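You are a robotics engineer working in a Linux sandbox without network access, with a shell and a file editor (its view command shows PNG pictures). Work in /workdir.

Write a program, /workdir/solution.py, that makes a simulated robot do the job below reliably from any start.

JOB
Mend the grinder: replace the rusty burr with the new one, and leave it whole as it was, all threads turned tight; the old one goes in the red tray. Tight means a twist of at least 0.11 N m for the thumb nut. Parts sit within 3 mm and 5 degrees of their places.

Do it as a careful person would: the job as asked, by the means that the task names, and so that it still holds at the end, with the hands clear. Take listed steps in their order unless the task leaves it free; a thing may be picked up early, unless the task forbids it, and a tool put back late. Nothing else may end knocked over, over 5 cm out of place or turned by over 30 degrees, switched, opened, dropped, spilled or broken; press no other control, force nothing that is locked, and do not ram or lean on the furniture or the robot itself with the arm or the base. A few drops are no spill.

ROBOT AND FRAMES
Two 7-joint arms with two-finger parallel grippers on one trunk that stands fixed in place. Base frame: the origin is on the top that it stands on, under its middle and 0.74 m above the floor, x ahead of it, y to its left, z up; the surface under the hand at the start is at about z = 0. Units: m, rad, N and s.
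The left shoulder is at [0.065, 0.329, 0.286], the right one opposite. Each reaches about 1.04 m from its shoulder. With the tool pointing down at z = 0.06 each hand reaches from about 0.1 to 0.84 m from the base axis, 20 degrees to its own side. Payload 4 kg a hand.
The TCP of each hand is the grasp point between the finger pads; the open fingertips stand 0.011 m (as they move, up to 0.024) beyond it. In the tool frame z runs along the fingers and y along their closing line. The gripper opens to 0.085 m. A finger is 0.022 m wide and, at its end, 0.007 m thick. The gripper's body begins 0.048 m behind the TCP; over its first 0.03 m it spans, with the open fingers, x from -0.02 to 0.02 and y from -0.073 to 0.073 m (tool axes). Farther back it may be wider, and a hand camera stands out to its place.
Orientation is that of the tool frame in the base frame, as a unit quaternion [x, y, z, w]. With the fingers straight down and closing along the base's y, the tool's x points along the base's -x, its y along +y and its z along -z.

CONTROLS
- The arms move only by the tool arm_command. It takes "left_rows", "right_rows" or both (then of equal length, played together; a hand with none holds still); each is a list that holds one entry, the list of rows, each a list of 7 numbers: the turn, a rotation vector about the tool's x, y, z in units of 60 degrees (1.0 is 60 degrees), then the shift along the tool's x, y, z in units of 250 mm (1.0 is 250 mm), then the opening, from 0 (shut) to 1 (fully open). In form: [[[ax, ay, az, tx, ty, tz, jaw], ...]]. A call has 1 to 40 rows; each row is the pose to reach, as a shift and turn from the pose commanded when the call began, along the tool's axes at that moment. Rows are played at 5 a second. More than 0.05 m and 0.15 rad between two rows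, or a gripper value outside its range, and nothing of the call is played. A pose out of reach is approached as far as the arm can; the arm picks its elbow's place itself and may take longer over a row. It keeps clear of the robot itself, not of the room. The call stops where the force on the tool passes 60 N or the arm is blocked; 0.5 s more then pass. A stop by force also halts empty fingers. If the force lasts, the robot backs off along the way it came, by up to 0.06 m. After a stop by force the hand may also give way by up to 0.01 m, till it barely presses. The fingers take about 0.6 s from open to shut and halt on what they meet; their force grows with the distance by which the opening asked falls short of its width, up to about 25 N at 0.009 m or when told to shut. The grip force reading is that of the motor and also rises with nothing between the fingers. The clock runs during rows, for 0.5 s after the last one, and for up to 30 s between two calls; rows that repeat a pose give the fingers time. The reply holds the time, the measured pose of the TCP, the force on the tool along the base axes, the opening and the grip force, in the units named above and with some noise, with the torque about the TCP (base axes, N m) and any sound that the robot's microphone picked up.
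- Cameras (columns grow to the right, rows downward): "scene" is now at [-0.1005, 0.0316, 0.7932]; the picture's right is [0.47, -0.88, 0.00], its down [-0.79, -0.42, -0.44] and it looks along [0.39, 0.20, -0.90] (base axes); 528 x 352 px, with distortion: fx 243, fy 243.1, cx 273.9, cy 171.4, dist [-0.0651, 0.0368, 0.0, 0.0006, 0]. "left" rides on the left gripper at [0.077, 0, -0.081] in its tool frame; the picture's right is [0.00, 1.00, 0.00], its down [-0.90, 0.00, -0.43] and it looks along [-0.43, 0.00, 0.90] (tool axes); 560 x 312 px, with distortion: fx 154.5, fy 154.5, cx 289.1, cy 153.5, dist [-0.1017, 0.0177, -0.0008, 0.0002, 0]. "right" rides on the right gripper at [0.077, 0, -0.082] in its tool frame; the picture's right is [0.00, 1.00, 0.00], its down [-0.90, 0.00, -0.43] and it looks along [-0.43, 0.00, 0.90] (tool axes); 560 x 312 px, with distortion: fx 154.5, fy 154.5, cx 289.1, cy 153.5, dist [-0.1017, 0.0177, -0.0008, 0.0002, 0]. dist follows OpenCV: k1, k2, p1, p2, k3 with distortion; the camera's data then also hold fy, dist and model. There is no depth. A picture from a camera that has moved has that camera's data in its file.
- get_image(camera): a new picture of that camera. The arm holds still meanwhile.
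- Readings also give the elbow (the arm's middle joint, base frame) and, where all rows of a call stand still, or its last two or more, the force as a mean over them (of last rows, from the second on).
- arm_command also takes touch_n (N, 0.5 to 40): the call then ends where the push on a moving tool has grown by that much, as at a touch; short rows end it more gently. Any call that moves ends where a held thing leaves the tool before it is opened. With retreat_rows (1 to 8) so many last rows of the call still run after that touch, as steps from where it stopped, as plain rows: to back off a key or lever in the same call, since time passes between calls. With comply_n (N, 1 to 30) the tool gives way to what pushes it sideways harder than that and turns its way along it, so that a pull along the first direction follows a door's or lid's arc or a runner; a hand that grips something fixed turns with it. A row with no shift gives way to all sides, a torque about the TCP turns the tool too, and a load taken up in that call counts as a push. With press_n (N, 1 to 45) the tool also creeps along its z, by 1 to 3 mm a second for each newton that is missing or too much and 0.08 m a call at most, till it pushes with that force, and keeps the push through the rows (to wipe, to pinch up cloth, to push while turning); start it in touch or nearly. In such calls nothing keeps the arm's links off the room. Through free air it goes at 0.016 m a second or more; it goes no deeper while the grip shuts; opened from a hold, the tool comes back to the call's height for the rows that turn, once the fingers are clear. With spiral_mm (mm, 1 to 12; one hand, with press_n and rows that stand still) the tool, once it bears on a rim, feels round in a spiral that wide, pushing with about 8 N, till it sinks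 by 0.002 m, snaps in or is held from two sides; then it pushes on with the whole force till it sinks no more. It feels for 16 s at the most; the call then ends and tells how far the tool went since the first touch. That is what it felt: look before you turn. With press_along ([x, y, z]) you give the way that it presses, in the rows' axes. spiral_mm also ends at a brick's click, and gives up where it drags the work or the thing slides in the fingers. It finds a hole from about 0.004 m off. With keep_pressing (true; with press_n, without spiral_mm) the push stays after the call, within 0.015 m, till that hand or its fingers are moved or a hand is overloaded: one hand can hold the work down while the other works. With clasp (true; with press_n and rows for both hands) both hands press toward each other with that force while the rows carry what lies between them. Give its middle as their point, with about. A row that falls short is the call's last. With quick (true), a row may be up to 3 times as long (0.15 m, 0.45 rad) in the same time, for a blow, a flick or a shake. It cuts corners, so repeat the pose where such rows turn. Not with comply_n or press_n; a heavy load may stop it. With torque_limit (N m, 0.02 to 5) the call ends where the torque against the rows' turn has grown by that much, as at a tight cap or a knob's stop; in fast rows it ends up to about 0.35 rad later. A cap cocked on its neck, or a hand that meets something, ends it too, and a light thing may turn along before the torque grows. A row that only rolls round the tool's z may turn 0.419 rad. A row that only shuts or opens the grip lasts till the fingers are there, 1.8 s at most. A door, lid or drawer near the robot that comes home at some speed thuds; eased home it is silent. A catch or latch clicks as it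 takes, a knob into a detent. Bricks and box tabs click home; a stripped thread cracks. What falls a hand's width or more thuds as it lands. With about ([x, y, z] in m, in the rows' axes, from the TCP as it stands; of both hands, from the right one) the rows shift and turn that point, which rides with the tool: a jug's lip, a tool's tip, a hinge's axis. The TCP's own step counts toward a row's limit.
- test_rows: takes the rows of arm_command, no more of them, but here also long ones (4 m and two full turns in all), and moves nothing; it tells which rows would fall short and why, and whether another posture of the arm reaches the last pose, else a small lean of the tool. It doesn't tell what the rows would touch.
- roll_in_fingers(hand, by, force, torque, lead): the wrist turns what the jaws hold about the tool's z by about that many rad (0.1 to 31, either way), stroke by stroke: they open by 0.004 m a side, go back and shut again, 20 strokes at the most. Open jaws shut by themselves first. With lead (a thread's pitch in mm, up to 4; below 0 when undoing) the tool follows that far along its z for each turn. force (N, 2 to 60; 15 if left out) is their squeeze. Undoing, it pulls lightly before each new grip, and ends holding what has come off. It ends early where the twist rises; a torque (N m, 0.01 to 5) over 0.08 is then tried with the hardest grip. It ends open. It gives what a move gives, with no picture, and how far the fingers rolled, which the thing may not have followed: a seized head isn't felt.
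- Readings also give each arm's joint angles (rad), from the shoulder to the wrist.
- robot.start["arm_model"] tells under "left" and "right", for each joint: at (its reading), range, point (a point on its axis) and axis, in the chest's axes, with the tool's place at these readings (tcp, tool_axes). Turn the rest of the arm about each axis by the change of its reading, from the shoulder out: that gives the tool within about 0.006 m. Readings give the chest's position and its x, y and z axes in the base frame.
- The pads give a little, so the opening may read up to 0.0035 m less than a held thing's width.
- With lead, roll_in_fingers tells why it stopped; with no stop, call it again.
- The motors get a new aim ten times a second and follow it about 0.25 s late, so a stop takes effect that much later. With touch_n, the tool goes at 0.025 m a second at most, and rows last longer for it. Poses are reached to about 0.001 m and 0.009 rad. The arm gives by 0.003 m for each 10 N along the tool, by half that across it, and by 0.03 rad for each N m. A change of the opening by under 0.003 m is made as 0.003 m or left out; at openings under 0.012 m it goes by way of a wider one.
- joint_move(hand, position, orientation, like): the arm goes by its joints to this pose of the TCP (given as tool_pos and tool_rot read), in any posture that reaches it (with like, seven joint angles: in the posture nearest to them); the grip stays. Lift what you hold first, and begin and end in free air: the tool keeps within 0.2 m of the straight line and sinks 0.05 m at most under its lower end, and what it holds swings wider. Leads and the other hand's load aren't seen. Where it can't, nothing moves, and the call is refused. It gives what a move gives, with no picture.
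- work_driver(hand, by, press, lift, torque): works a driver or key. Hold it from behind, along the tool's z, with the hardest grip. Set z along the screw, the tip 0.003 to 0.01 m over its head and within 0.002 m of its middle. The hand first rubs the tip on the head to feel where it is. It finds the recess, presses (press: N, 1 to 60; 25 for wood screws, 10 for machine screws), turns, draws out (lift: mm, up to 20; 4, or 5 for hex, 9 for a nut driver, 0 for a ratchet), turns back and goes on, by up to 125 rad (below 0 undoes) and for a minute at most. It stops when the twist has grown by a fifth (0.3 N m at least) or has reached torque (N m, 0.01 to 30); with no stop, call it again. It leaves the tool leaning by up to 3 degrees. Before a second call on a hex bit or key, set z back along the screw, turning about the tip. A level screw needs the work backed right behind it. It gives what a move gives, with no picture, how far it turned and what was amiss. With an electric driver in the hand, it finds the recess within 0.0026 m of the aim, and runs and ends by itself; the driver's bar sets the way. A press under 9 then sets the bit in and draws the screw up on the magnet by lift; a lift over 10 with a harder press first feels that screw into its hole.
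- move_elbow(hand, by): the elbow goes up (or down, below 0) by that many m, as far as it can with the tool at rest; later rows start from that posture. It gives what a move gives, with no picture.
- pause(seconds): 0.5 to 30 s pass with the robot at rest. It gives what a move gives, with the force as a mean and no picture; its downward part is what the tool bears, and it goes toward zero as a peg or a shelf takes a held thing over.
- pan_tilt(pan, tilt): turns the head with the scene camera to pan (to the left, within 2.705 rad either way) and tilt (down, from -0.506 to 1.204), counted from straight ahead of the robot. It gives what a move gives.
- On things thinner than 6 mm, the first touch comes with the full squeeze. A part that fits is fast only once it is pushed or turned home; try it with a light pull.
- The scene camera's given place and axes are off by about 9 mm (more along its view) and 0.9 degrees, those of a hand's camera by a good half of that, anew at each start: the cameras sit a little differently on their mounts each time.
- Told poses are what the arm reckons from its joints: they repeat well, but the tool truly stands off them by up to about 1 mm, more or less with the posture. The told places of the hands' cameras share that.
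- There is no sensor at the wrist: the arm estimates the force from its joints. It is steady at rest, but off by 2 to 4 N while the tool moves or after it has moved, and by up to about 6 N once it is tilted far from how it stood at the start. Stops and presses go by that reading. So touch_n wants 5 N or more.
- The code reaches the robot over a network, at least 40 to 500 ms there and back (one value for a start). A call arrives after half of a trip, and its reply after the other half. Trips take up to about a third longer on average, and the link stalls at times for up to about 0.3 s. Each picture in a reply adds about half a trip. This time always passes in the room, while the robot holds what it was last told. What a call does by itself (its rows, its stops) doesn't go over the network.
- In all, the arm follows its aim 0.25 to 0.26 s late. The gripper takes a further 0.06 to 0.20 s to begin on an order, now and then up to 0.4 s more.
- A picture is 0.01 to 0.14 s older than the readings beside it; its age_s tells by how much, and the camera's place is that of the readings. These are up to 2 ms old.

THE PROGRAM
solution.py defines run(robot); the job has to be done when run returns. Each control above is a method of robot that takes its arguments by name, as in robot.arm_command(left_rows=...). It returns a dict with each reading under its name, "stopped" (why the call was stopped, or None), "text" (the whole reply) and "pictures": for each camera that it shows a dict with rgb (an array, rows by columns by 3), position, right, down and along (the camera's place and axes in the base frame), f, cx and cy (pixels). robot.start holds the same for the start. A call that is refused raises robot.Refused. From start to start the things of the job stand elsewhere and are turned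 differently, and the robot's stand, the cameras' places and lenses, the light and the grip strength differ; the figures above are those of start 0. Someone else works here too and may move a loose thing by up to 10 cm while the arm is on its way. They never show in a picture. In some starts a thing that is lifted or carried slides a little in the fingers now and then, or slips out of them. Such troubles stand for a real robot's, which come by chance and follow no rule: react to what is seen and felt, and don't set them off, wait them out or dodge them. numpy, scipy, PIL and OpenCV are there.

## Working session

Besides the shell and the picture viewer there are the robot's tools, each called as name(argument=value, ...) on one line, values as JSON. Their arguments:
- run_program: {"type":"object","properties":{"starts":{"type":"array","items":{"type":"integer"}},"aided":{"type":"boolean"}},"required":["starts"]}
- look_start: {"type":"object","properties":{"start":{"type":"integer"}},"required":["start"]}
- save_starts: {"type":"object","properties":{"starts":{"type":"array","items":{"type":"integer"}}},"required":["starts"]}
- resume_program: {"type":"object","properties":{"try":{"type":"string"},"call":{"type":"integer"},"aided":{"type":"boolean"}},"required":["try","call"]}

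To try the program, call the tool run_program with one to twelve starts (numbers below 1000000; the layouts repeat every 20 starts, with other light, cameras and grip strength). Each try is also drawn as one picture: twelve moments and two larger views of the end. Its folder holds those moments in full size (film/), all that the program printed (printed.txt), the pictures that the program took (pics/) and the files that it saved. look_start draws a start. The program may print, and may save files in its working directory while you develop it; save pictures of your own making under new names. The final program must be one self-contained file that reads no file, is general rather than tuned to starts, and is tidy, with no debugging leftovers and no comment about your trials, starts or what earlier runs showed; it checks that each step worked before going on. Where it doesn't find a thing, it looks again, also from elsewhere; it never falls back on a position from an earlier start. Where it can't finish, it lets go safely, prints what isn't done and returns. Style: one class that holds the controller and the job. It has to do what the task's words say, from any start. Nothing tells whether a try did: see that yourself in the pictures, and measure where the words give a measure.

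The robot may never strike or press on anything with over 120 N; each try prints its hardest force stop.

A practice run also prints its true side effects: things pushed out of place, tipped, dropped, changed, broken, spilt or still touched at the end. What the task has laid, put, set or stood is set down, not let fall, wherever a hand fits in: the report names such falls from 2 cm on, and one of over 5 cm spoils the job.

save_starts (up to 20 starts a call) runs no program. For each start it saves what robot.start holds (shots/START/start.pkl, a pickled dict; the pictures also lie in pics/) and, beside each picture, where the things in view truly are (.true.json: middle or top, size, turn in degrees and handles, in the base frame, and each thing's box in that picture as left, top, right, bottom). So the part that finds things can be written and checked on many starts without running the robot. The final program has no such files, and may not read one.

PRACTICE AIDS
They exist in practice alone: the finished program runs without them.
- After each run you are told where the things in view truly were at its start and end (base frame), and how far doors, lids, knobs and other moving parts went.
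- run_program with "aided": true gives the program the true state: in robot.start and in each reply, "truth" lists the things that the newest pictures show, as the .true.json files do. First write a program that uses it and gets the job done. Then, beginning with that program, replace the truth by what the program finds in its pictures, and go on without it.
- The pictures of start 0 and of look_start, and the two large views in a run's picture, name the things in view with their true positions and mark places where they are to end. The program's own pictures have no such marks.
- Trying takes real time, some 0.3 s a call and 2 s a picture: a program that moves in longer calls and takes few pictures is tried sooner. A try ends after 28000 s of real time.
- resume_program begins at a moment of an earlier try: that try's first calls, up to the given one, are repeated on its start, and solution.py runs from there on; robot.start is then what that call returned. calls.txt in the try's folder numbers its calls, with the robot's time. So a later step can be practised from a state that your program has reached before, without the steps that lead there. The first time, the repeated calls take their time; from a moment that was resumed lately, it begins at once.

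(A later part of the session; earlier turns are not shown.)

```bash
cd /workdir && sed -n 381,760p main.py
```

```text
    def without_robot(self, view):
        """A view's colour classes, less the fingers and the arms."""
        kinds = view.kinds.copy()
        if view.camera != "scene":
            kinds[int(view.picture["cy"]) + 15:] = UNSEEN
        for hand, arm in self.arms.items():
            tcp, axes = self.tool_pose(hand, view.reading)
            joints = [arm.shoulder * [1, 1, 0], arm.shoulder, view.reading[f"{hand}_elbow"]]
            if hand != view.camera:
                joints += [tcp - arm.lengths[2] * axes[:, 2], tcp]
            points = np.concatenate([np.linspace(a, b, 15) for a, b in zip(joints, joints[1:])])
            for point, (row, column) in zip(points, self.project(view, points).T):
                if row != -9:
                    size = 0.08 * view.picture["f"] / ((point - view.eye) @ view.axes[2])
                    cv2.circle(kinds, (int(column), int(row)), int(size), UNSEEN, -1)
        return kinds

    def paint_over(self, view, kinds, points):
        """Marks what a convex body hides as unseen."""
        pixels = self.project(view, points).T[:, ::-1].astype(np.int32)
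        if np.all(pixels != -9):
            cv2.fillConvexPoly(kinds, cv2.convexHull(pixels), UNSEEN)

    @staticmethod
    def laid(part, rest, points):
        """Where points of a part are when it rests with some pose, z and tilt."""
        turn, far = rotation([rest.tilt, 0, 0]), part.hull[:, 0] > part.middle
        if part.middle:
            heights = part.hull @ turn[2]
            turn = rotation([0, (heights[far].min() - heights[~far].min()) / (2 * part.middle), 0]) @ turn
        turn = rotation(rest.pose[2] * UP) @ turn
        return points @ turn.T + [*rest.pose[:2], rest.z - np.min(part.hull @ turn[2])]

    def ground(self, points):
        """The height of what a loose part would rest on at some places."""
        local = ((points - [*self.mill[:2], 0]) @ rotation(self.mill[2] * UP))[..., :2]
        in_tray = np.any([norm(points[..., :2] - pose[:2]) < 0.065 for pose in self.trays.values()], 0)
        return np.select([(norm(local) < 0.046) & (self.cover.pose is None),
                          np.abs(local).max(-1) < 0.063, in_tray], [COVER_TOP, BOX_TOP, TRAY_FLOOR])

    def blobs(self, view, part, near, span):
        """Points of the table in front of which a patch like the part's first solid shows, or a place."""
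        colours, piece = part.solids[0][:2]
        ticks = np.arange(-span, span, np.ptp(piece[:, 0]) / 10)
        grid = np.concatenate(np.meshgrid(near[0] + ticks, near[1] + ticks, 0.0), 2)
        layer = self.sample(view, np.isin(view.kinds, colours), grid)
        contrast = cv2.GaussianBlur(layer, (0, 0), 3.5) - cv2.GaussianBlur(layer, (0, 0), 8)
        peaks = (contrast == ndimage.maximum_filter(contrast, 7)) & (contrast > 0.06)
        rank = contrast[peaks] * (norm(grid[peaks][:, :2] - near[:2]) - 2 * span)
        return [*grid[peaks][np.argsort(rank)[:6]], near + (near - view.eye) * near[2] / (view.eye - near)[2]]

    def compare(self, view, part, centre, z, tilt, yaw, slack):
        """Draws a part with its first solid on the line of sight to a point, and slides it
        by some pixels to where edges and colours fit best. Gives that rest with its score."""
        rest = Record(pose=np.array([0.0, 0.0, yaw]), z=z, tilt=tilt, score=0.0)
        solids = part.looks.get(round(math.degrees(tilt)), part.solids)
        own = self.laid(part, rest, solids[0][1].mean(0))
        rest.centre = view.eye + (centre - view.eye) * (own[2] - view.eye[2]) / (centre[2] - view.eye[2])
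        rest.pose[:2] = (rest.centre - own)[:2]
        pieces = [(label, self.laid(part, rest, piece))
                  for label, solid in enumerate(solids, 1) for piece in solid[1:]]
        pieces.sort(key=lambda piece: -norm(piece[1].mean(0) - view.eye))
        outlines = [self.project(view, points).T[:, ::-1] for _, points in pieces]
        corner = np.vstack(outlines).min(0).astype(int) - 4
        size = np.vstack(outlines).max(0).astype(int) + 6 - corner
        if corner.min() < -12 or size.max() > 200:
            return rest
        drawing = np.zeros(3 * size[::-1], np.uint8)
        for (label, _), pixels in zip(pieces, outlines):
            cv2.fillConvexPoly(drawing, cv2.convexHull(np.int32(3 * (pixels - corner) + 1.5)), label)
        masks = [cv2.resize(np.float32(drawing == label + 1), size.tolist(), interpolation=cv2.INTER_AREA)
                 for label in range(len(solids))]

        def overlap(image, weights):
            used = np.abs(weights) > 1e-3
            rows, columns = np.clip(np.nonzero(used) + corner[::-1, None] + MARGIN - slack, 0,
                                    np.subtract(image.shape, 2 * slack + 1)[:, None])
            windows = sliding_window_view(image, (2 * slack + 1,) * 2)[rows, columns]
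            return np.tensordot(weights[used], windows, 1).real / (np.abs(weights).sum() + 0.1)

        edges = overlap(view.grain, np.conj(sum(self.slope(mask) ** 2 for mask in masks)))
        whole, shares = cv2.dilate(sum(masks), np.ones((2, 2))), []
        for (colours, *_), mask in zip(solids, masks):
            if colours:
                layer = view.layers[tuple(colours)]
                rim = np.maximum(cv2.dilate(mask, np.ones((5, 5))) - whole, 0)
                shares.append(overlap(layer, mask ** 2) - 0.5 * overlap(layer, rim))
        scores = np.sqrt(np.maximum(edges, 0) * np.exp(np.log(np.maximum(shares, 0.01)).mean(0)))
        best = np.unravel_index(scores.argmax(), scores.shape)
        nearby = self.project(view, rest.centre + 0.001 * np.eye(3, k=-1))
        step = 0.001 * np.linalg.lstsq(nearby[:, 1:] - nearby[:, :1], np.subtract(best, slack), rcond=None)[0]
        rest.pose[:2] += step
        rest.centre[:2] += step
        rest.score = scores[best]
        return rest

    @staticmethod
    def slope(image):
        """An image's gradient, as complex numbers."""
        soft = cv2.GaussianBlur(image, (0, 0), 0.6)
        return (cv2.Sobel(soft, -1, 1, 0) + 1j * cv2.Sobel(soft, -1, 0, 1)) / 8

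    def best_rest(self, view, part, seed, z, tilt):
        """Turns a part on a line of sight until it fits best. Its last heading settles a tie."""
        slack = int(2 + 0.2 * np.ptp(part.solids[0][1][:, 0]) * view.picture["f"] / norm(seed - view.eye))
        yaws = np.arange(0, 360, 12) if tilt % math.pi or part is self.crank else [0]
        rest = max((self.compare(view, part, seed, z, tilt, yaw, slack) for yaw in np.radians(yaws)),
                   key=lambda rest: rest.score + 0.002 * math.cos(rest.pose[2] - part.pose[2]))
        yaws = rest.pose[2] + np.radians(np.arange(-9, 10, 3) if len(yaws) > 1 else [0])
        return max((self.compare(view, part, rest.centre, z, tilt, yaw, 3) for yaw in yaws),
                   key=lambda rest: rest.score)

    def identify(self, view, part, near, span):
        """The ways in which a part may lie near a place, the likeliest first.

        What shows against a large pale patch is more likely a piece of the leaflet or a wall.
        """
        view.kinds = self.without_robot(view)
        area = (0.09 * view.picture["f"] / norm(near - view.eye)) ** 2
        sheets = ~broad(~broad(view.kinds == PALE, area), area)
        for other in self.parts:
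            if other is not part and other.pose is not None and other.tilt is not None:
                self.paint_over(view, view.kinds, self.laid(other, other, other.hull))
        slopes = self.slope(np.log(view.rgb + 15))
        grain = np.mean(slopes ** 2, 2) / (np.mean(np.abs(slopes) ** 2, 2) + 0.03 ** 2)
        view.grain = np.pad(grain, MARGIN)
        view.layers = {tuple(colours): np.pad(np.isin(view.kinds, colours), MARGIN).astype(np.float32)
                       for colours, *_ in part.solids}
        rests = []
        for seed in self.blobs(view, part, near, span):
            for z in (0.0, TRAY_FLOOR, BOX_TOP, COVER_TOP):
                point = seed + (view.eye - seed) * (z + 0.015) / view.eye[2]
                if z in self.ground(point + circle(part.middle, 0)[0]):
                    rests += [self.best_rest(view, part, seed, z, tilt) for tilt in np.radians(part.tilts)]
        for rest in rests:
            bare = rest.z == TRAY_FLOOR or self.on_map(self.free, rest.centre[None])[0] > 0
            rest.score *= (1.0 if bare else 0.8) * (0.93 if rest.tilt else 1.0)
            rest.score *= 1 - 0.35 * self.sample(view, sheets, rest.centre[None])[0]
            if part is self.nut and not rest.tilt:
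                middle, face = (np.median(self.sample(view, view.rgb[..., 1], self.placed(
                    circle(radius, 0.019), rest.pose, rest.z)[0])) for radius in (0.0015, 0.0065))
                rest.tilt = math.pi if middle < 0.65 * face else 0.0
        return sorted(rests, key=lambda rest: -rest.score)

    def draw_map(self):
        """Distances from each cell of the table to what isn't bare top, the leaflet and the walls."""
        cells = np.stack(np.indices(MAP_SHAPE), -1) * MAP_CELL + MAP_CORNER
        points = np.dstack([cells, np.zeros(MAP_SHAPE)])
        bare, ground, pale, floor = np.zeros((4, *MAP_SHAPE), bool)
        for view in self.views:
            kinds = self.without_robot(view)
            for layer, wanted in ((bare, [TABLE]), (ground, [TABLE, BLUE]), (pale, [PALE]), (floor, RUST)):
                seen = self.sample(view, np.isin(kinds, wanted), points) > 0.6
                layer |= ndimage.binary_opening(seen, np.ones((3, 3)))
        patches = ndimage.label(ground)[0]
        table = np.argwhere(patches == np.bincount(patches[ground]).argmax())
        hull = cv2.convexHull(table[:, ::-1].astype(np.int32))
        inside = cv2.fillConvexPoly(np.zeros(MAP_SHAPE, np.uint8), hull, 1) > 0
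        mast = (cells[..., 0] < 0.1) & (np.abs(cells[..., 1]) < 0.09)
        solid = ndimage.binary_opening(pale & ~ground & ~mast, np.ones((5, 5)))
        leaflet = ndimage.binary_opening(solid & inside, np.ones((5, 5)))
        patches, count = ndimage.label(solid & ~inside)
        glare = np.r_[True, ndimage.mean(floor, patches, np.arange(count) + 1) > 0.45]
        self.free, self.to_leaflet, self.to_wall = (
            MAP_CELL * ndimage.distance_transform_edt(np.pad(layer[1:-1, 1:-1], 1))
            for layer in (bare & inside, ~leaflet, glare[patches]))

    @staticmethod
    def on_map(layer, points):
        cells = np.moveaxis((points[..., :2] - MAP_CORNER) / MAP_CELL, -1, 0)
        return ndimage.map_coordinates(layer, cells, order=1)

    # ---------------------------------------------------------------- planning

    def read_arm(self, hand):
        model = self.reading["arm_model"][hand]
        chest = np.array(self.reading["chest axes"])
        points = np.array([*model["point"], model["tcp"]]) @ chest + self.reading["chest position"]
        axes = np.array(model["axis"]) @ chest
        return Record(at=model["at"], limits=np.array(model["range"]).T, points=points,
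                      axes=axes / norm(axes)[:, None], tool=(np.array(model["tool_axes"]) @ chest).T,
                      shoulder=points[1], side=np.sign(axes[0, 2]),
                      lengths=norm(np.diff(points[1::2], axis=0)))

    @staticmethod
    def chain(arm, angles):
        """The joints' points (the TCP last), their axes and the tool's axes at these angles."""
        points, axes, tool = arm.points.copy(), arm.axes.copy(), arm.tool
        for k, turn in reversed(list(enumerate(rotation(axes * (angles - arm.at)[:, None])))):
            points[k + 1:] = points[k] + (points[k + 1:] - points[k]) @ turn.T
            axes[k + 1:], tool = axes[k + 1:] @ turn.T, turn @ tool
        return points, axes, tool

    def posture(self, stance):
        """Joint angles, elbow and wrist at a stance, with the elbow straight up."""
        arm, axes = self.arms[self.hand], tool_axes(stance)
        upper, fore, hand = arm.lengths
        wrist = stance[..., :3] - hand * axes[..., 2]
        span = wrist - arm.shoulder
        swing = np.arctan2(span[..., 1], span[..., 0])
        bend = np.arccos(np.clip((dot(span, span) - upper ** 2 - fore ** 2) / (2 * upper * fore), -1, 1))
        tilt = (np.arctan2(norm(span[..., :2]), span[..., 2])
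                - np.arctan2(fore * np.sin(bend), upper + fore * np.cos(bend)))
        upper_way, fore_way = (np.sin(a)[..., None] * heading(swing) + np.cos(a)[..., None] * UP
                               for a in (tilt, tilt + bend))
        hinge, wrist_hinge = heading(swing + math.pi / 2), np.cross(fore_way, axes[..., 2])
        twist = np.arctan2(dot(np.cross(wrist_hinge, hinge), fore_way), dot(hinge, wrist_hinge))
        roll = np.arctan2(dot(np.cross(wrist_hinge, axes[..., 1]), axes[..., 2]),
                          -dot(wrist_hinge, axes[..., 1]))
        angles = [arm.side * swing, tilt, 0 * tilt, bend, arm.side * twist,
                  np.arccos(np.clip(dot(fore_way, axes[..., 2]), -1, 1)), arm.side * roll]
        return np.stack(angles, -1), arm.shoulder + upper * upper_way, wrist

    def poised(self, path, sway=0.9):
        """How many stances of a path the arm will pass with its elbow up and off the walls.

        Along rows the arm moves its joints as little as it can, which lets the elbow wander.
        """
        arm, angles = self.arms[self.hand], self.joints
        upright, elbows, _ = self.posture(path)
        room = np.minimum(self.on_map(self.to_wall, elbows) - 0.015,
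                          min(self.on_map(self.to_wall, self.chain(arm, angles)[0][3:4])[0] - 0.002, 0.13))
        for k, stance in enumerate(path):
            for _ in range(2):
                points, axes, tool = self.chain(arm, angles)
                slopes = np.hstack([np.cross(axes, points[7] - points[:7]), axes]).T
                turn = Rotation.from_matrix(tool_axes(stance) @ tool.T).as_rotvec()
                angles = angles + np.linalg.pinv(slopes, 1e-3) @ np.r_[stance[:3] - points[7], turn]
            if (np.abs(angles - upright[k])[[0, 2]].max() > sway
                    or np.any(np.clip(angles, *arm.limits + [[0.04], [-0.04]]) != angles)
                    or self.on_map(self.to_wall, points[3:4])[0] < room[k] or points[3, 2] < 0.34):
                return k
        return len(path)

    @staticmethod
    def middle(part):
        return part.pose[:2] + part.middle * heading(part.pose[2])[:2]

    def posts(self, part=None, place=(math.inf, math.inf)):
        """Upright cylinders (x, y, radius, height) round what stands about, less a part
        and the grinder or the tray that is at a place."""
        posts = MAST + [(*arm.shoulder[:2], 0.065, 0.4) for arm in self.arms.values()] + self.blocked
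        posts += [(*pose[:2], 0.085, 0.03) for pose in self.trays.values()
                  if norm(pose[:2] - place[:2]) > 0.06]
        posts += [(*self.middle(other), other.radius, other.z + 0.045) for other in self.parts
                  if other.pose is not None and not (part and other.name == part.name)]
        if norm(self.mill[:2] - place[:2]) < 0.012:
            return posts
        mill = [(0, 0, 0.066, BOX_TOP), (0, 0, 0.015, 0.167)]
        mill += [(x, y, 0.026, BOX_TOP) for x in (-0.044, 0.044) for y in (-0.044, 0.044)]
        if self.hopper.pose is None:
            mill += [(0, 0, 0.046, COVER_TOP)]
        if self.crank.pose is None:
            mill += [(0.05, 0, 0.018, 0.148), (0.084, 0, 0.016, 0.17)]
        turn = rotation(self.mill[2] * UP)[:2, :2]
        return posts + [(*(self.mill[:2] + turn @ post[:2]), *post[2:]) for post in mill]

    def crowding(self, stance, posts, slant=0.2):
        """Grows from zero as the hand or the forearm comes near something.

        The leaflet is taken to lean away by a slant.
        """
        _, elbow, wrist = self.posture(stance)
        balls = stance[..., None, :3] + HAND_BALLS[:, :3] @ np.swapaxes(tool_axes(stance), -1, -2)
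        balls = np.concatenate([balls, np.stack([elbow, (elbow + wrist) / 2], -2)], -2)
        z = balls[..., 2]
        gaps = [self.on_map(self.to_wall, balls),
                np.hypot(self.on_map(self.to_leaflet, balls) + slant * z, np.maximum(z - 0.27, 0))]
        for x, y, radius, top in posts:
            beside, over = norm(balls[..., :2] - (x, y)) - radius, z - top
            gaps.append(np.hypot(np.maximum(beside, 0), np.maximum(over, 0))
                        + np.minimum(np.maximum(beside, over), 0))
        gaps = np.min(gaps, 0) - np.r_[HAND_BALLS[:, 3], 0.05, 0.05]
        return np.sum(np.maximum(1 - gaps / 0.04, 0) ** 2 + np.minimum(gaps / 0.015, 0) ** 2, -1)

    def strain(self, stance):
        """Grows from zero as the arm comes near a limit."""
        angles, _, wrist = self.posture(stance)
        span = wrist - self.arms[self.hand].shoulder
        excess = [(norm(span) - 0.69) / 0.015, (0.29 - norm(span)) / 0.015,
                  (0.16 - norm(span[..., :2])) / 0.04, (np.abs(angles[..., 4]) - 1.5) / 0.5,
                  (angles[..., 5] - 1.7) / 0.15, (0.45 - angles[..., 5]) / 0.2,
                  (np.abs(angles[..., 6]) - 2.4) / 0.4]
        return np.sum(np.maximum(excess, 0) ** 2, 0)

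    def burden(self, stance, posts):
        return self.strain(stance) + self.crowding(stance, posts)

    def reluctance(self, stance):
        """Favours the middle of the wrist's range, little turning and grips that haven't failed."""
        roll = stance[..., 3] - self.easy_yaw(stance)
        change = 0.0 if self.here is None else roll - (self.here[3] - self.easy_yaw(self.here))
        failed = sum(np.exp(-norm((stance - miss) / [0.03, 0.03, 0.03, 0.6, 0.3]) ** 2) for miss in self.misses)
        return 0.03 * roll ** 2 + 0.06 * change ** 2 + 4 * failed

    @staticmethod
    def stance(where, z, yaw, lean=0.0, ahead=0.0, aside=0.0):
        point = np.asarray(where)[..., :2] + (
            ahead * heading(yaw) + aside * heading(yaw + math.pi / 2))[..., :2]
        return np.stack(np.broadcast_arrays(point[..., 0], point[..., 1], z, yaw, lean), -1)

    def gripping(self, part, where, z, yaw):
        """The stance that holds a part with its foot at a place."""
        ahead = part.ahead + (part.off if part is self.held else 0.0)
        return self.stance(where, z + part.hold, yaw, part.lean, ahead, part.aside)

    def viewing(self, part, where, z, yaw):
        """The stance near that grip that has the camera about straight over the place."""
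        return self.stance(where, z + part.hold, yaw, part.lean, 0.055 if part.lean else 0.077)

    def easy_yaw(self, where):
        """The heading at which the last joint stands in the middle of its range."""
        span = np.asarray(where)[..., :2] - self.arms[self.hand].shoulder[:2]
        return np.arctan2(span[..., 1], span[..., 0]) + math.pi

    def effort(self, part, where, z, yaw, posts):
        """How awkward it is to see and to grip a part at a place with some heading."""
        grip = self.gripping(part, where, z, yaw)
        close = self.viewing(part, where, OVER_MILL if z > 0.03 else OVER_TABLE, yaw)
        stances = [grip, self.viewing(part, where, OVER_MILL, yaw), self.gripping(part, where, OVER_MILL, yaw)]
        return (sum(self.burden(stance, posts) for stance in stances) + self.snagging(grip, part.opening)
                + np.minimum(self.burden(close, posts), 2) + self.reluctance(grip))

    def clearance(self, part, yaw):
        """The height from which to see a loose part and to come down on it."""
        low, high = (self.crowding(np.array([self.viewing(part, self.middle(part), over, yaw),
                                             self.gripping(part, part.pose, over, yaw)]),
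                                   self.posts(part, part.pose)).max() for over in (OVER_TABLE, OVER_MILL))
        return OVER_TABLE if part.z < 0.03 and low < high + 1 else OVER_MILL

    def best_yaw(self, part, pose, z):
        """The best heading for a grip, and its effort. The crank is gripped along its arm."""
        easy = self.easy_yaw(pose)
        if part is self.crank:
            turns = np.array([part.turn] if part is self.held else [0.0, math.pi])
            yaws = easy + wrap(pose[2] + turns - easy)
        else:
            yaws = easy + np.linspace(-2.6, 2.6, 27)
        efforts = self.effort(part, pose, z, yaws, self.posts(part, pose))
        return yaws[efforts.argmin()], efforts.min()

    def choose_hand(self):
        """The hand that gets at everything best and has room from the walls and the leaflet."""
        efforts = {}
        for self.hand, arm in self.arms.items():
            places = [(part, self.mill, part.seat) for part in self.parts]
            places += [(self.rusty, self.trays[RED], 0.0), (self.new, self.trays[BLUE], 0.0)]
            elbow = self.posture(self.gripping(self.nut, self.mill, self.nut.seat, 0.0))[1]
            room = np.r_[self.on_map(self.to_wall, elbow[None]),
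                         self.on_map(self.to_leaflet, arm.shoulder[None] + 0.15 * heading(0.0))]
            efforts[self.hand] = (sum(self.best_yaw(*place)[1] for place in places)
                                  + np.maximum(0.3 - room, 0) @ [20, 50])
        return min(efforts, key=efforts.get)

    def free_spot(self, part):
        """A bare place between the hand and the grinder to lay a part, and the heading to do it with."""
        cells = np.argwhere(self.free[::2, ::2] > part.radius + 0.025)
        spots = cells * 2 * MAP_CELL + MAP_CORNER
        posts = self.posts(part, self.mill) + [(*self.mill[:2], 0.095, 0.17)]
        for x, y, radius, _ in posts:
            spots = spots[norm(spots - (x, y)) > radius + part.radius + 0.02]
        if not len(spots):
            raise RuntimeError(f"there is no room for the {part.name}")
        yaws = self.easy_yaw(spots)[:, None] + np.linspace(-2.0, 2.0, 11)
        feet = spots[:, None] - part.middle * heading(yaws - part.turn)[..., :2]
        ways = np.linspace(spots, self.mill[:2], 12)[:-3]
        drawbacks = (2 * norm(spots - self.mill[:2]) + norm(spots - self.here[:2])
                     + self.strain(self.stance(spots, OVER_MILL + 0.05, self.easy_yaw(spots)))
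                     + 10 * np.maximum(0.12 - spots[:, 0], 0)
                     + 20 * np.maximum(norm(spots - self.shoulder[:2]) - 0.62, 0)
                     + 10 * np.maximum(part.radius + 0.06 - self.on_map(self.free, spots), 0)
                     + 10 * np.maximum(0.14 - self.on_map(self.to_leaflet, ways).min(0), 0))
        efforts = self.effort(part, feet, 0.0, yaws, posts) + drawbacks[:, None]
        best = np.unravel_index(efforts.argmin(), efforts.shape)
        return np.r_[feet[best], yaws[best] - part.turn], yaws[best]

    def snagging(self, stance, opening):
        """Grows as the open fingers would come down on what stands beside a fallen part."""
        tips = stance[..., None, :3] + 0.015 * tool_axes(stance)[..., None, :, 2]
        ahead, aside = (np.abs(dot(self.snags - tips, heading(stance[..., 3:4] + turn)))
```

```bash
cd /workdir && sed -n 761,1160p main.py
```

```text
                        for turn in (0, math.pi / 2))
        under = (ahead < 0.011) & (aside < opening / 2 + 0.007) & (tips[..., 2] < 0.03)
        return np.minimum(under.sum(-1), 15)

    def pinches(self, part):
        """The grips within reach on a fallen part, each with the stance in front of it and the lean
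        with which to set the part down. Those that shut along the axis of its tilt can tip it up."""
        posts, easy, tilt = self.posts(part, part.pose), self.easy_yaw(part.pose), abs(part.tilt)
        tip = np.clip(tilt - math.radians(part.settle), 0, math.radians(80))
        ways = [(x, z, width, -sense * math.copysign(math.pi / 2, part.tilt), sense * slant, sense * tip)
                for (x, z, width, least, most), slant, sense in itertools.product(
                    part.pinches, np.radians([-25, 0, 12, 25, 35, 45]), (-1, 1))
                if least <= math.degrees(abs(tilt - slant)) <= most and sense * slant > LEANS[0]]
        ways += [(*cross, turn, lean, math.inf) for cross, turn, lean in itertools.product(
            part.cross.get(round(math.degrees(tilt)), []), (0, math.pi), (0.0, 0.4))]
        is_round = part is not self.crank and tilt in (0.0, math.pi)
        for yaw, (x, z, width, turn, lean, back) in itertools.product(
                part.pose[2] + np.radians(range(0, 360, 20) if is_round else [0]), ways):
            rest = Record(pose=np.r_[part.pose[:2], yaw], z=part.z, tilt=part.tilt)
            grip = np.r_[self.laid(part, rest, np.array([x, 0, z])), easy + wrap(yaw + turn - easy), lean]
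            forward = np.r_[tool_axes(grip)[:, 2], 0, 0]
            depth = (grip[2] - part.z - 0.001 - 0.011 * abs(math.sin(lean))) / math.cos(lean)
            grip += (min(depth, 0.009) - FINGERTIP) * forward
            before = grip - 0.04 * forward
            tipped = LEANS[0] <= lean - back <= LEANS[1]
            stances = np.array([grip, before, at_height(before, OVER_MILL + 0.03)])
            effort = (self.burden(stances, posts).sum() + self.reluctance(grip)
                      + self.snagging(grip, width + 0.02)
                      + (2 * abs(lean - back / 2) if tipped else 7 + 2 * abs(lean)))
            if self.strain(stances).max() < 6 and effort < 4 * AWKWARD:
                yield Record(effort=effort, before=before, grip=grip, width=width, turn=turn,
                             lean=lean - back if tipped else lean, points=self.laid(part, rest, part.hull))

    def stroke_range(self):
        """The least and the greatest heading between which the hand can turn on the nut."""
        yaws = self.easy_yaw(self.mill) + np.linspace(-2.0, 2.0, 41)
        stances = self.gripping(self.nut, self.mill, self.nut.seat, yaws)
        crowding = self.crowding(stances, self.posts(self.nut, self.mill))
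        runs = ndimage.label(crowding <= crowding.min() + 0.6)[0]
        return yaws[runs == np.bincount(runs[runs > 0]).argmax()][[0, -1]]

    # ------------------------------------------------------------------ moving

    @staticmethod
    def tool_pose(hand, reading):
        return (np.array(reading[f"{hand}_tool_pos"], float),
                Rotation.from_quat(reading[f"{hand}_tool_rot"]).as_matrix())

    @property
    def gap(self):
        return self.reading[f"{self.hand}_finger_gap"]

    @property
    def joints(self):
        return np.array(self.reading[f"{self.hand}_joint angles"])

    @property
    def force(self):
        return np.array(self.reading[f"{self.hand}_ft_force"])

    def stopped_by(self, words):
        return words in (self.reading.get("stopped") or "")

    def holds(self, part):
        return abs(self.gap - part.width) < min(part.play, 0.6 * part.width)

    def take_stock(self, reading, goal=None, yaw=None):
        """Notes where the hand is. Its turn counts as commanded unless it fell short of the goal."""
        self.reading = reading
        tcp, self.axes = self.tool_pose(self.hand, reading)
        arrived = (goal is not None and not reading["stopped"] and "out of reach" not in reading["text"]
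                   and norm(tcp - goal[:3]) < 0.008 and np.abs(self.axes - tool_axes(goal)).max() < 0.04)
        if arrived:
            self.here, self.axes = np.r_[tcp, goal[3:]], tool_axes(goal)
        else:
            yaw = self.here[3] if yaw is None else yaw
            yaw += wrap(math.atan2(-self.axes[0, 1], self.axes[1, 1]) - yaw)
            self.here = np.r_[tcp, yaw, math.atan2(self.axes[2, 0], -self.axes[2, 2])]
        if self.held and (self.gap < 0.4 * self.held.width or self.gap < SPINDLE_GAP < self.held.width
                          or self.stopped_by("held thing")):
            lost, self.held = self.held, None
            raise LookupError(f"the {lost.name} has left the fingers")
        return arrived

    def play(self, turns, shifts, goal, **options):
        rows = [[*map(float, turn / math.radians(60)), *map(float, shift / 0.25), self.opening / JAW_SPAN]
                for turn, shift in zip(turns, shifts)]
        reading = self.robot.arm_command(**{f"{self.hand}_rows": [rows]}, **options)
        return self.take_stock(reading, goal, (self.here[3] + goal[3]) / 2)

    def steps(self, stances, step=0.04):
        """Straight lines from here through some stances, cut into rows."""
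        path = [self.here]
        for stance in stances:
            change = stance - path[-1]
            count = math.ceil(max(norm(change[:3]) / step, norm(change[3:]) / 0.135))
            path += list(np.linspace(path[-1], stance, count + 1)[1:])
        return np.array(path[1:] or path)

    def move(self, *stances, step=0.04, **options):
        """Goes straight from stance to stance; tells whether it got to the last."""
        path = self.steps(stances, step)
        while len(path):
            count = max(np.cumprod(np.abs(path[:40, 3] - self.here[3]) < 2.8).sum(), 1)
            rows, path = path[:count], path[count:]
            turns = Rotation.from_matrix(self.axes.T @ tool_axes(rows)).as_rotvec()
            if not self.play(turns, (rows[:, :3] - self.here[:3]) @ self.axes, rows[-1], **options):
                return False
        return True

    def twist(self, yaw, pitch=0.0, **options):
        """Rolls the upright hand toward a heading, as far as the elbow lets it; tells the angle.

        At the end it makes up for the pitch of a thread.
        """
        start = self.here
        path = np.linspace(start, np.r_[start[:3], yaw, 0.0], int(abs(yaw - start[3]) / ROLL_STEP) + 2)[1:]
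        yaws = path[:max(self.poised(path, sway=1.5), 1), 3]
        climb = UP * pitch * (yaws[-1] - start[3]) / math.tau
        shifts = np.zeros((len(yaws) + 1, 3))
        shifts[-1] = climb @ self.axes
        turns = (start[3] - np.r_[yaws, yaws[-1]])[:, None] * UP
        self.play(turns, shifts, np.r_[start[:3] + climb, yaws[-1], 0.0], **options)
        return self.here[3] - start[3]

    def set_jaws(self, opening):
        self.opening, self.held = opening, None
        self.play([np.zeros(3)], [np.zeros(3)], self.here)

    def joint_move(self, hand, tcp, axes, like):
        try:
            self.reading = self.robot.joint_move(
                hand=hand, position=tcp.tolist(), like=np.asarray(like, float).tolist(),
                orientation=Rotation.from_matrix(axes).as_quat().tolist())
        except self.robot.Refused:
            return False
        return not self.reading["stopped"]

    def take_up(self, hand):
        """Makes a hand the working one."""
        self.hand = hand
        tcp = self.tool_pose(hand, self.reading)[0]
        self.take_stock(self.reading, yaw=float(self.easy_yaw(tcp)))

    def stow(self, hand):
        """Stands an arm upright, and leans it back if the other has to work close to it."""
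        arm = self.arms[hand]
        close = min(norm(pose[:2] - arm.shoulder[:2]) for pose in (self.mill, *self.trays.values())) < 0.38
        for tilt in (0.0, -0.45) if close else (0.0,):
            angles = np.r_[0, tilt, 0, 0.7, 0, 1.2, self.reading[f"{hand}_joint angles"][6]]
            points, _, axes = self.chain(arm, angles)
            if (tilt and self.on_map(self.to_wall, points[3:4])[0] < 0.08
                    or not self.joint_move(hand, points[7], axes, angles)):
                break
        if self.tool_pose(hand, self.reading)[0][2] < 0.6:
            working = self.hand
            self.take_up(hand)
            self.move(np.r_[0.3, arm.shoulder[1], 0.6, self.here[3], 0.0])
            self.take_up(working)

    def change_hands(self):
        """Stows the working arm and brings the other back to where it stood at the start."""
        hand, start = OTHER[self.hand], self.robot.start
        self.move(at_height(self.here, max(self.here[2], OVER_LEAFLET)))
        self.stow(self.hand)
        self.joint_move(hand, *self.tool_pose(hand, start), start[f"{hand}_joint angles"])
        self.take_up(hand)

    def aloft(self, stances, track, leeway, extra=0.0):
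        """Lifts stances so that the hand and its load clear all along a track, as far as the arm reaches."""
        hold = self.held.hold if self.held else 0.025
        foot = OVER_MILL if self.on_map(self.to_leaflet, track).min() > leeway else OVER_LEAFLET
        span = self.posture(stances)[2] - self.arms[self.hand].shoulder
        ceiling = stances[:, 2] - span[:, 2] + np.sqrt(np.maximum(0.705 ** 2 - norm(span[:, :2]) ** 2, 0))
        heights = np.maximum(stances[:, 2], np.clip(ceiling, OVER_MILL + hold, foot + hold + extra))
        return np.column_stack([stances[:, :2], heights, stances[:, 3:]])

    def swing_to(self, goal):
        """Goes by the joints, over everything, into the elbow-up posture above a stance."""
        track = [self.chain(self.arms[self.hand], angles)[0][7]
                 for angles in np.linspace(self.joints, self.posture(goal)[0], 12)]
        start, high = self.aloft(np.array([self.here, goal]), np.array(track), 0.12, 0.04)
        if self.here[2] < start[2] - 0.005:
            self.move(start)
        done = self.joint_move(self.hand, high[:3], tool_axes(high), self.posture(high)[0])
        return self.take_stock(self.reading, high, high[3] if done else None)

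    def route(self, goal):
        """Stances that lead up, round the robot's mast and shoulder with little lean, and down to a goal."""
        change = goal - self.here
        if norm(change[:2]) < 0.005 and norm(change[3:]) < 0.05:
            return [goal]
        count = math.ceil(max(norm(change[:2]) / 0.033, norm(change[3:]) / 0.13, 1))
        path = np.linspace(self.here, goal, count + 1)
        for centre in (np.zeros(2), self.arms[self.hand].shoulder[:2]):
            away = path[:, :2] - centre
            push = np.maximum(0.22 / norm(away) - 1, 0) * np.sin(np.linspace(0, math.pi, count + 1))
            path[:, :2] += away * (push * min(norm(change[:2]) / 0.2, 1))[:, None]
        path[:, 4] = np.minimum(path[:, 4], 0.55)
        return [*self.aloft(np.vstack([self.here, path, goal]), path, 0.06), goal]

    def reach(self, goal):
        """Goes to a stance over everything in between, by rows or else by the joints, if it can."""
        swung = False
        for attempt in range(4):
            path = self.steps(self.route(goal))
            sway = 1.5 if attempt or self.held else 0.9
            if (swung or attempt > 1 or self.poised(path, sway) == len(path)) and self.move(*path):
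                return True
            if self.stopped_by("passed its limit") or norm(self.force) > 12:
                self.move(self.here + rise(0.05))
                break
            swung = self.swing_to(goal) or self.swing_to((self.here + goal) / 2) and self.swing_to(goal)
        return False

    def travel(self, goal):
        if not self.reach(goal):
            raise RuntimeError(f"the {self.hand} hand can't get to {np.round(goal[:3], 2)}")

    def line_up(self, stance):
        """Comes down to a stance and trims away the sideways error."""
        self.move(stance)
        for _ in range(2):
            if norm(self.here[:2] - stance[:2]) > 0.0004:
                self.move(stance)

    def lower(self, stance):
        """Goes down gently until it gets there or touches; tells how far above it stays."""
        if not self.move(stance, touch_n=6) and self.here[2] > stance[2] + 0.007:
            self.move(stance, touch_n=7)
        return self.here[2] - stance[2]

    def land(self, stance):
        """Lowers the held part until it bears on something; tells how far above a stance that is."""
        for beyond in (0.004, 0.012):
            if self.lower(stance - rise(beyond)) > 0.0015:
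                return self.here[2] - stance[2]
        return -math.inf

    def feel_for_hole(self, radius=3):
        """Presses down lightly and feels round until the held part sinks."""
        self.play(np.zeros((2, 3)), np.zeros((2, 3)), self.here, press_n=8, spiral_mm=radius,
                  press_along=(-UP @ self.axes).tolist())
        self.take_stock(self.reading)

    # ----------------------------------------------------------------- finding

    def other_views(self):
        """Pictures from further places, for what the first ones don't show."""
        for pan in (0.0, 0.7, -0.7):
            self.robot.pan_tilt(pan=pan, tilt=1.05)
            yield self.look("scene")
        for hand, arm in self.arms.items():
            self.take_up(hand)
            start = self.here.copy()
            for x, y in ((0.25, 0.9), (0.45, 0.6), (0.25, 0.4)):
                where = np.array([x, y * arm.shoulder[1]])
                self.move(self.here + rise(max(0.4 - self.here[2], 0)),
                          self.stance(where, 0.4, self.here[3], 0.4))
                yield self.look()
            self.move(start)

    def survey(self):
        """Finds the grinder and both trays, and maps the table."""
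        wanted = {"grinder": MILL_MARKS, RED: TRAY_MARKS[RED], BLUE: TRAY_MARKS[BLUE]}
        best = {key: (None, 0.55) for key in wanted}
        first = [self.develop(*item) for item in self.robot.start["pictures"].items()]
        further = self.other_views()
        while first or any(pose is None for pose, _ in best.values()):
            view = first.pop() if first else next(further, None)
            if view is None:
                raise RuntimeError("the grinder or one of the trays is nowhere to be seen")
            self.views.append(view)
            for key, marks in wanted.items():
                found = self.search(view, marks, (0.4, 0.0, 0.0), span=0.75, step=0.004)
                best[key] = max(best[key], found, key=lambda item: item[1])
        self.mill = best.pop("grinder")[0]
        self.trays = {colour: pose for colour, (pose, _) in best.items()}
        self.draw_map()

    def find_square(self, view, marks, near, span=0.15):
        """The pose of the grinder's box or a tray's rim in a view from above, or None."""
        pose, score = self.search(view, marks, near, span=span, turns=np.radians(np.arange(-45, 45, 3)))
        return pose if score > 0.55 else None

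    def locate_mill(self, part):
        """Measures the grinder from straight above; gives the heading for a part's grip and the view."""
        for attempt in range(5):
            yaw = self.best_yaw(part, self.mill, part.seat)[0]
            self.travel(self.viewing(part, self.mill, OVER_MILL + 0.04 * max(attempt - 1, 0), yaw))
            view = self.look()
            pose = self.find_square(view, BOX_MARKS, self.mill, 0.15 + 0.03 * attempt)
            if pose is None:
                continue
            pose, _, quality = self.measure(view, [BOX_OUTLINE], pose)
            moved, self.mill = norm(pose[:2] - self.mill[:2]), pose
            if moved < 0.012 and quality > 0.4:
                return (yaw if part is not self.crank else self.best_yaw(part, pose, part.seat)[0]), view
        raise RuntimeError("the grinder can't be made out")

    def calibration_stances(self):
        """Views of the grinder from three headings and with a lean, as far apart as there is room."""
        yaws = self.easy_yaw(self.mill) + np.linspace(-2.3, 2.3, 24)
        upright = self.stance(self.mill, 0.215, yaws, 0.0, 0.077)
        costs = self.burden(upright, self.posts(self.nut, self.mill))
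        ways = np.exp(1j * yaws)
        total = sum(np.ix_(costs, costs, costs)) + np.abs(sum(np.ix_(ways, ways, ways))) ** 2
        low, middle, high = sorted(np.unravel_index(total.argmin(), total.shape))
        leaning = self.stance(self.mill, 0.225, self.best_yaw(self.ring, self.mill, self.ring.seat)[0],
                              self.ring.lean, 0.035)
        return [upright[high], upright[middle], upright[low], leaning, upright[middle] + rise(0.07)]

    def calibrate(self):
        """Learns how the hand's camera truly sits, and how the grinder and its crank stand."""
        self.swing_to(self.viewing(self.nut, self.mill, OVER_LEAFLET, self.best_yaw(
            self.nut, self.mill, self.nut.seat)[0]))
        for _ in range(3):
            view = self.look()
            pose, score = self.search(view, MILL_MARKS, self.mill, span=0.2, step=0.002)
            if score > 0.55:
                self.mill = pose
            views, poses = [view], []
            for stance in self.calibration_stances():
                self.travel(stance)
                view = self.look()
                pose = self.find_square(view, BOX_MARKS, self.mill)
                if pose is None or norm(pose[:2] - self.mill[:2]) > 0.025:
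                    break
                views.append(view)
                poses.append(self.measure(view, [BOX_OUTLINE], pose)[0])
                self.mill[2] = poses[-1][2]
            else:
                mount, pose, misfit = self.solve_mount(views[1:], poses)
                if misfit < 0.5:
                    break
        else:
            raise RuntimeError("the grinder can't be measured")
        self.mounts[self.hand] = mount
        for view in self.views + views:
            self.remount(view, self.mounts[view.camera])
        ways = [pose + [0, 0, k * math.pi / 2] for k in range(4)]
        self.mill = max(ways, key=lambda way: sum(
            self.share(view, self.crank.marks[2], way, self.crank.seat) for view in views))
        self.views += views
        self.draw_map()

    def find_part(self, view, part, near, z, span=0.15):
        """The pose of a part that stands upright at some height, or None."""
        turns = np.radians(np.arange(-180, 180, 3)) if part is self.crank else (0.0,)
        pose, score = self.search(view, part.marks, near, z, span, turns=turns)
        if score < 0.6:
            return None
        pose, _, quality = self.measure(view, part.outlines, pose, z)
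        return pose if quality > 0.4 else None

    def locate_part(self, part):
        """Measures a part that stands loose from straight above; gives the heading for its grip, or None."""
        for _ in range(4):
            yaw, effort = self.best_yaw(part, part.pose, part.z)
            if effort > AWKWARD:
                break
            self.travel(self.viewing(part, self.middle(part), self.clearance(part, yaw), yaw))
            pose = self.find_part(self.look(), part, part.pose, part.z)
            if pose is None:
                break
            moved, part.pose = norm(pose[:2] - part.pose[:2]), pose
            best = self.best_yaw(part, pose, part.z)[0] if part is self.crank else yaw
            if moved < 0.012 and abs(best - yaw) < 0.3:
                return best
        return None

    def look_down(self, where, height):
        """A view of a place from about that height, or None if the hand can't get over it."""
        yaws = self.easy_yaw(where) + np.linspace(-2.2, 2.2, 23)
        heights = np.maximum(height, [0.0, OVER_MILL + 0.025, OVER_LEAFLET + 0.02])
        stances = np.concatenate([self.stance(where, z, yaws, lean, 0.065 + lean * (0.025 + 0.87 * z))
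                                  for z in heights for lean in (0.0, 0.5)])
        costs = (self.strain(stances) + self.crowding(stances, self.posts(), slant=0.0)
                 + self.reluctance(stances) + 8 * (stances[:, 2] - height) + stances[:, 4])
        return self.look() if costs.min() < AWKWARD and self.reach(stances[costs.argmin()]) else None

    def hints(self, part):
        """Rests that a lost part seems to have from over its last place and from round about,
        the doubtful ones last."""
        last, doubtful = self.middle(part), []
        for spot in [last, *(last + circle(0.2, 0, 6)[0][:, :2]), None]:
            if spot is None:
                self.robot.pan_tilt(pan=math.atan2(last[1], last[0] + 0.1), tilt=1.1)
            view = self.look("scene") if spot is None else self.look_down(spot, 0.26)
            rests = self.identify(view, part, np.r_[last if spot is None else spot, 0], 0.3) if view else []
            yield from (rest for rest in rests if rest.score > LIKELY)
            doubtful += [rest for rest in rests if 0.35 < rest.score <= LIKELY]
        yield from sorted(doubtful, key=lambda rest: -rest.score)[:20]

    def hunt(self, part):
        """Finds out where and how a lost part lies. What shows at one place from far and near counts most."""
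        places, found = [], []
        for hint in self.hints(part):
            if any(norm(hint.centre - place) < 0.03 for place in places):
                continue
```

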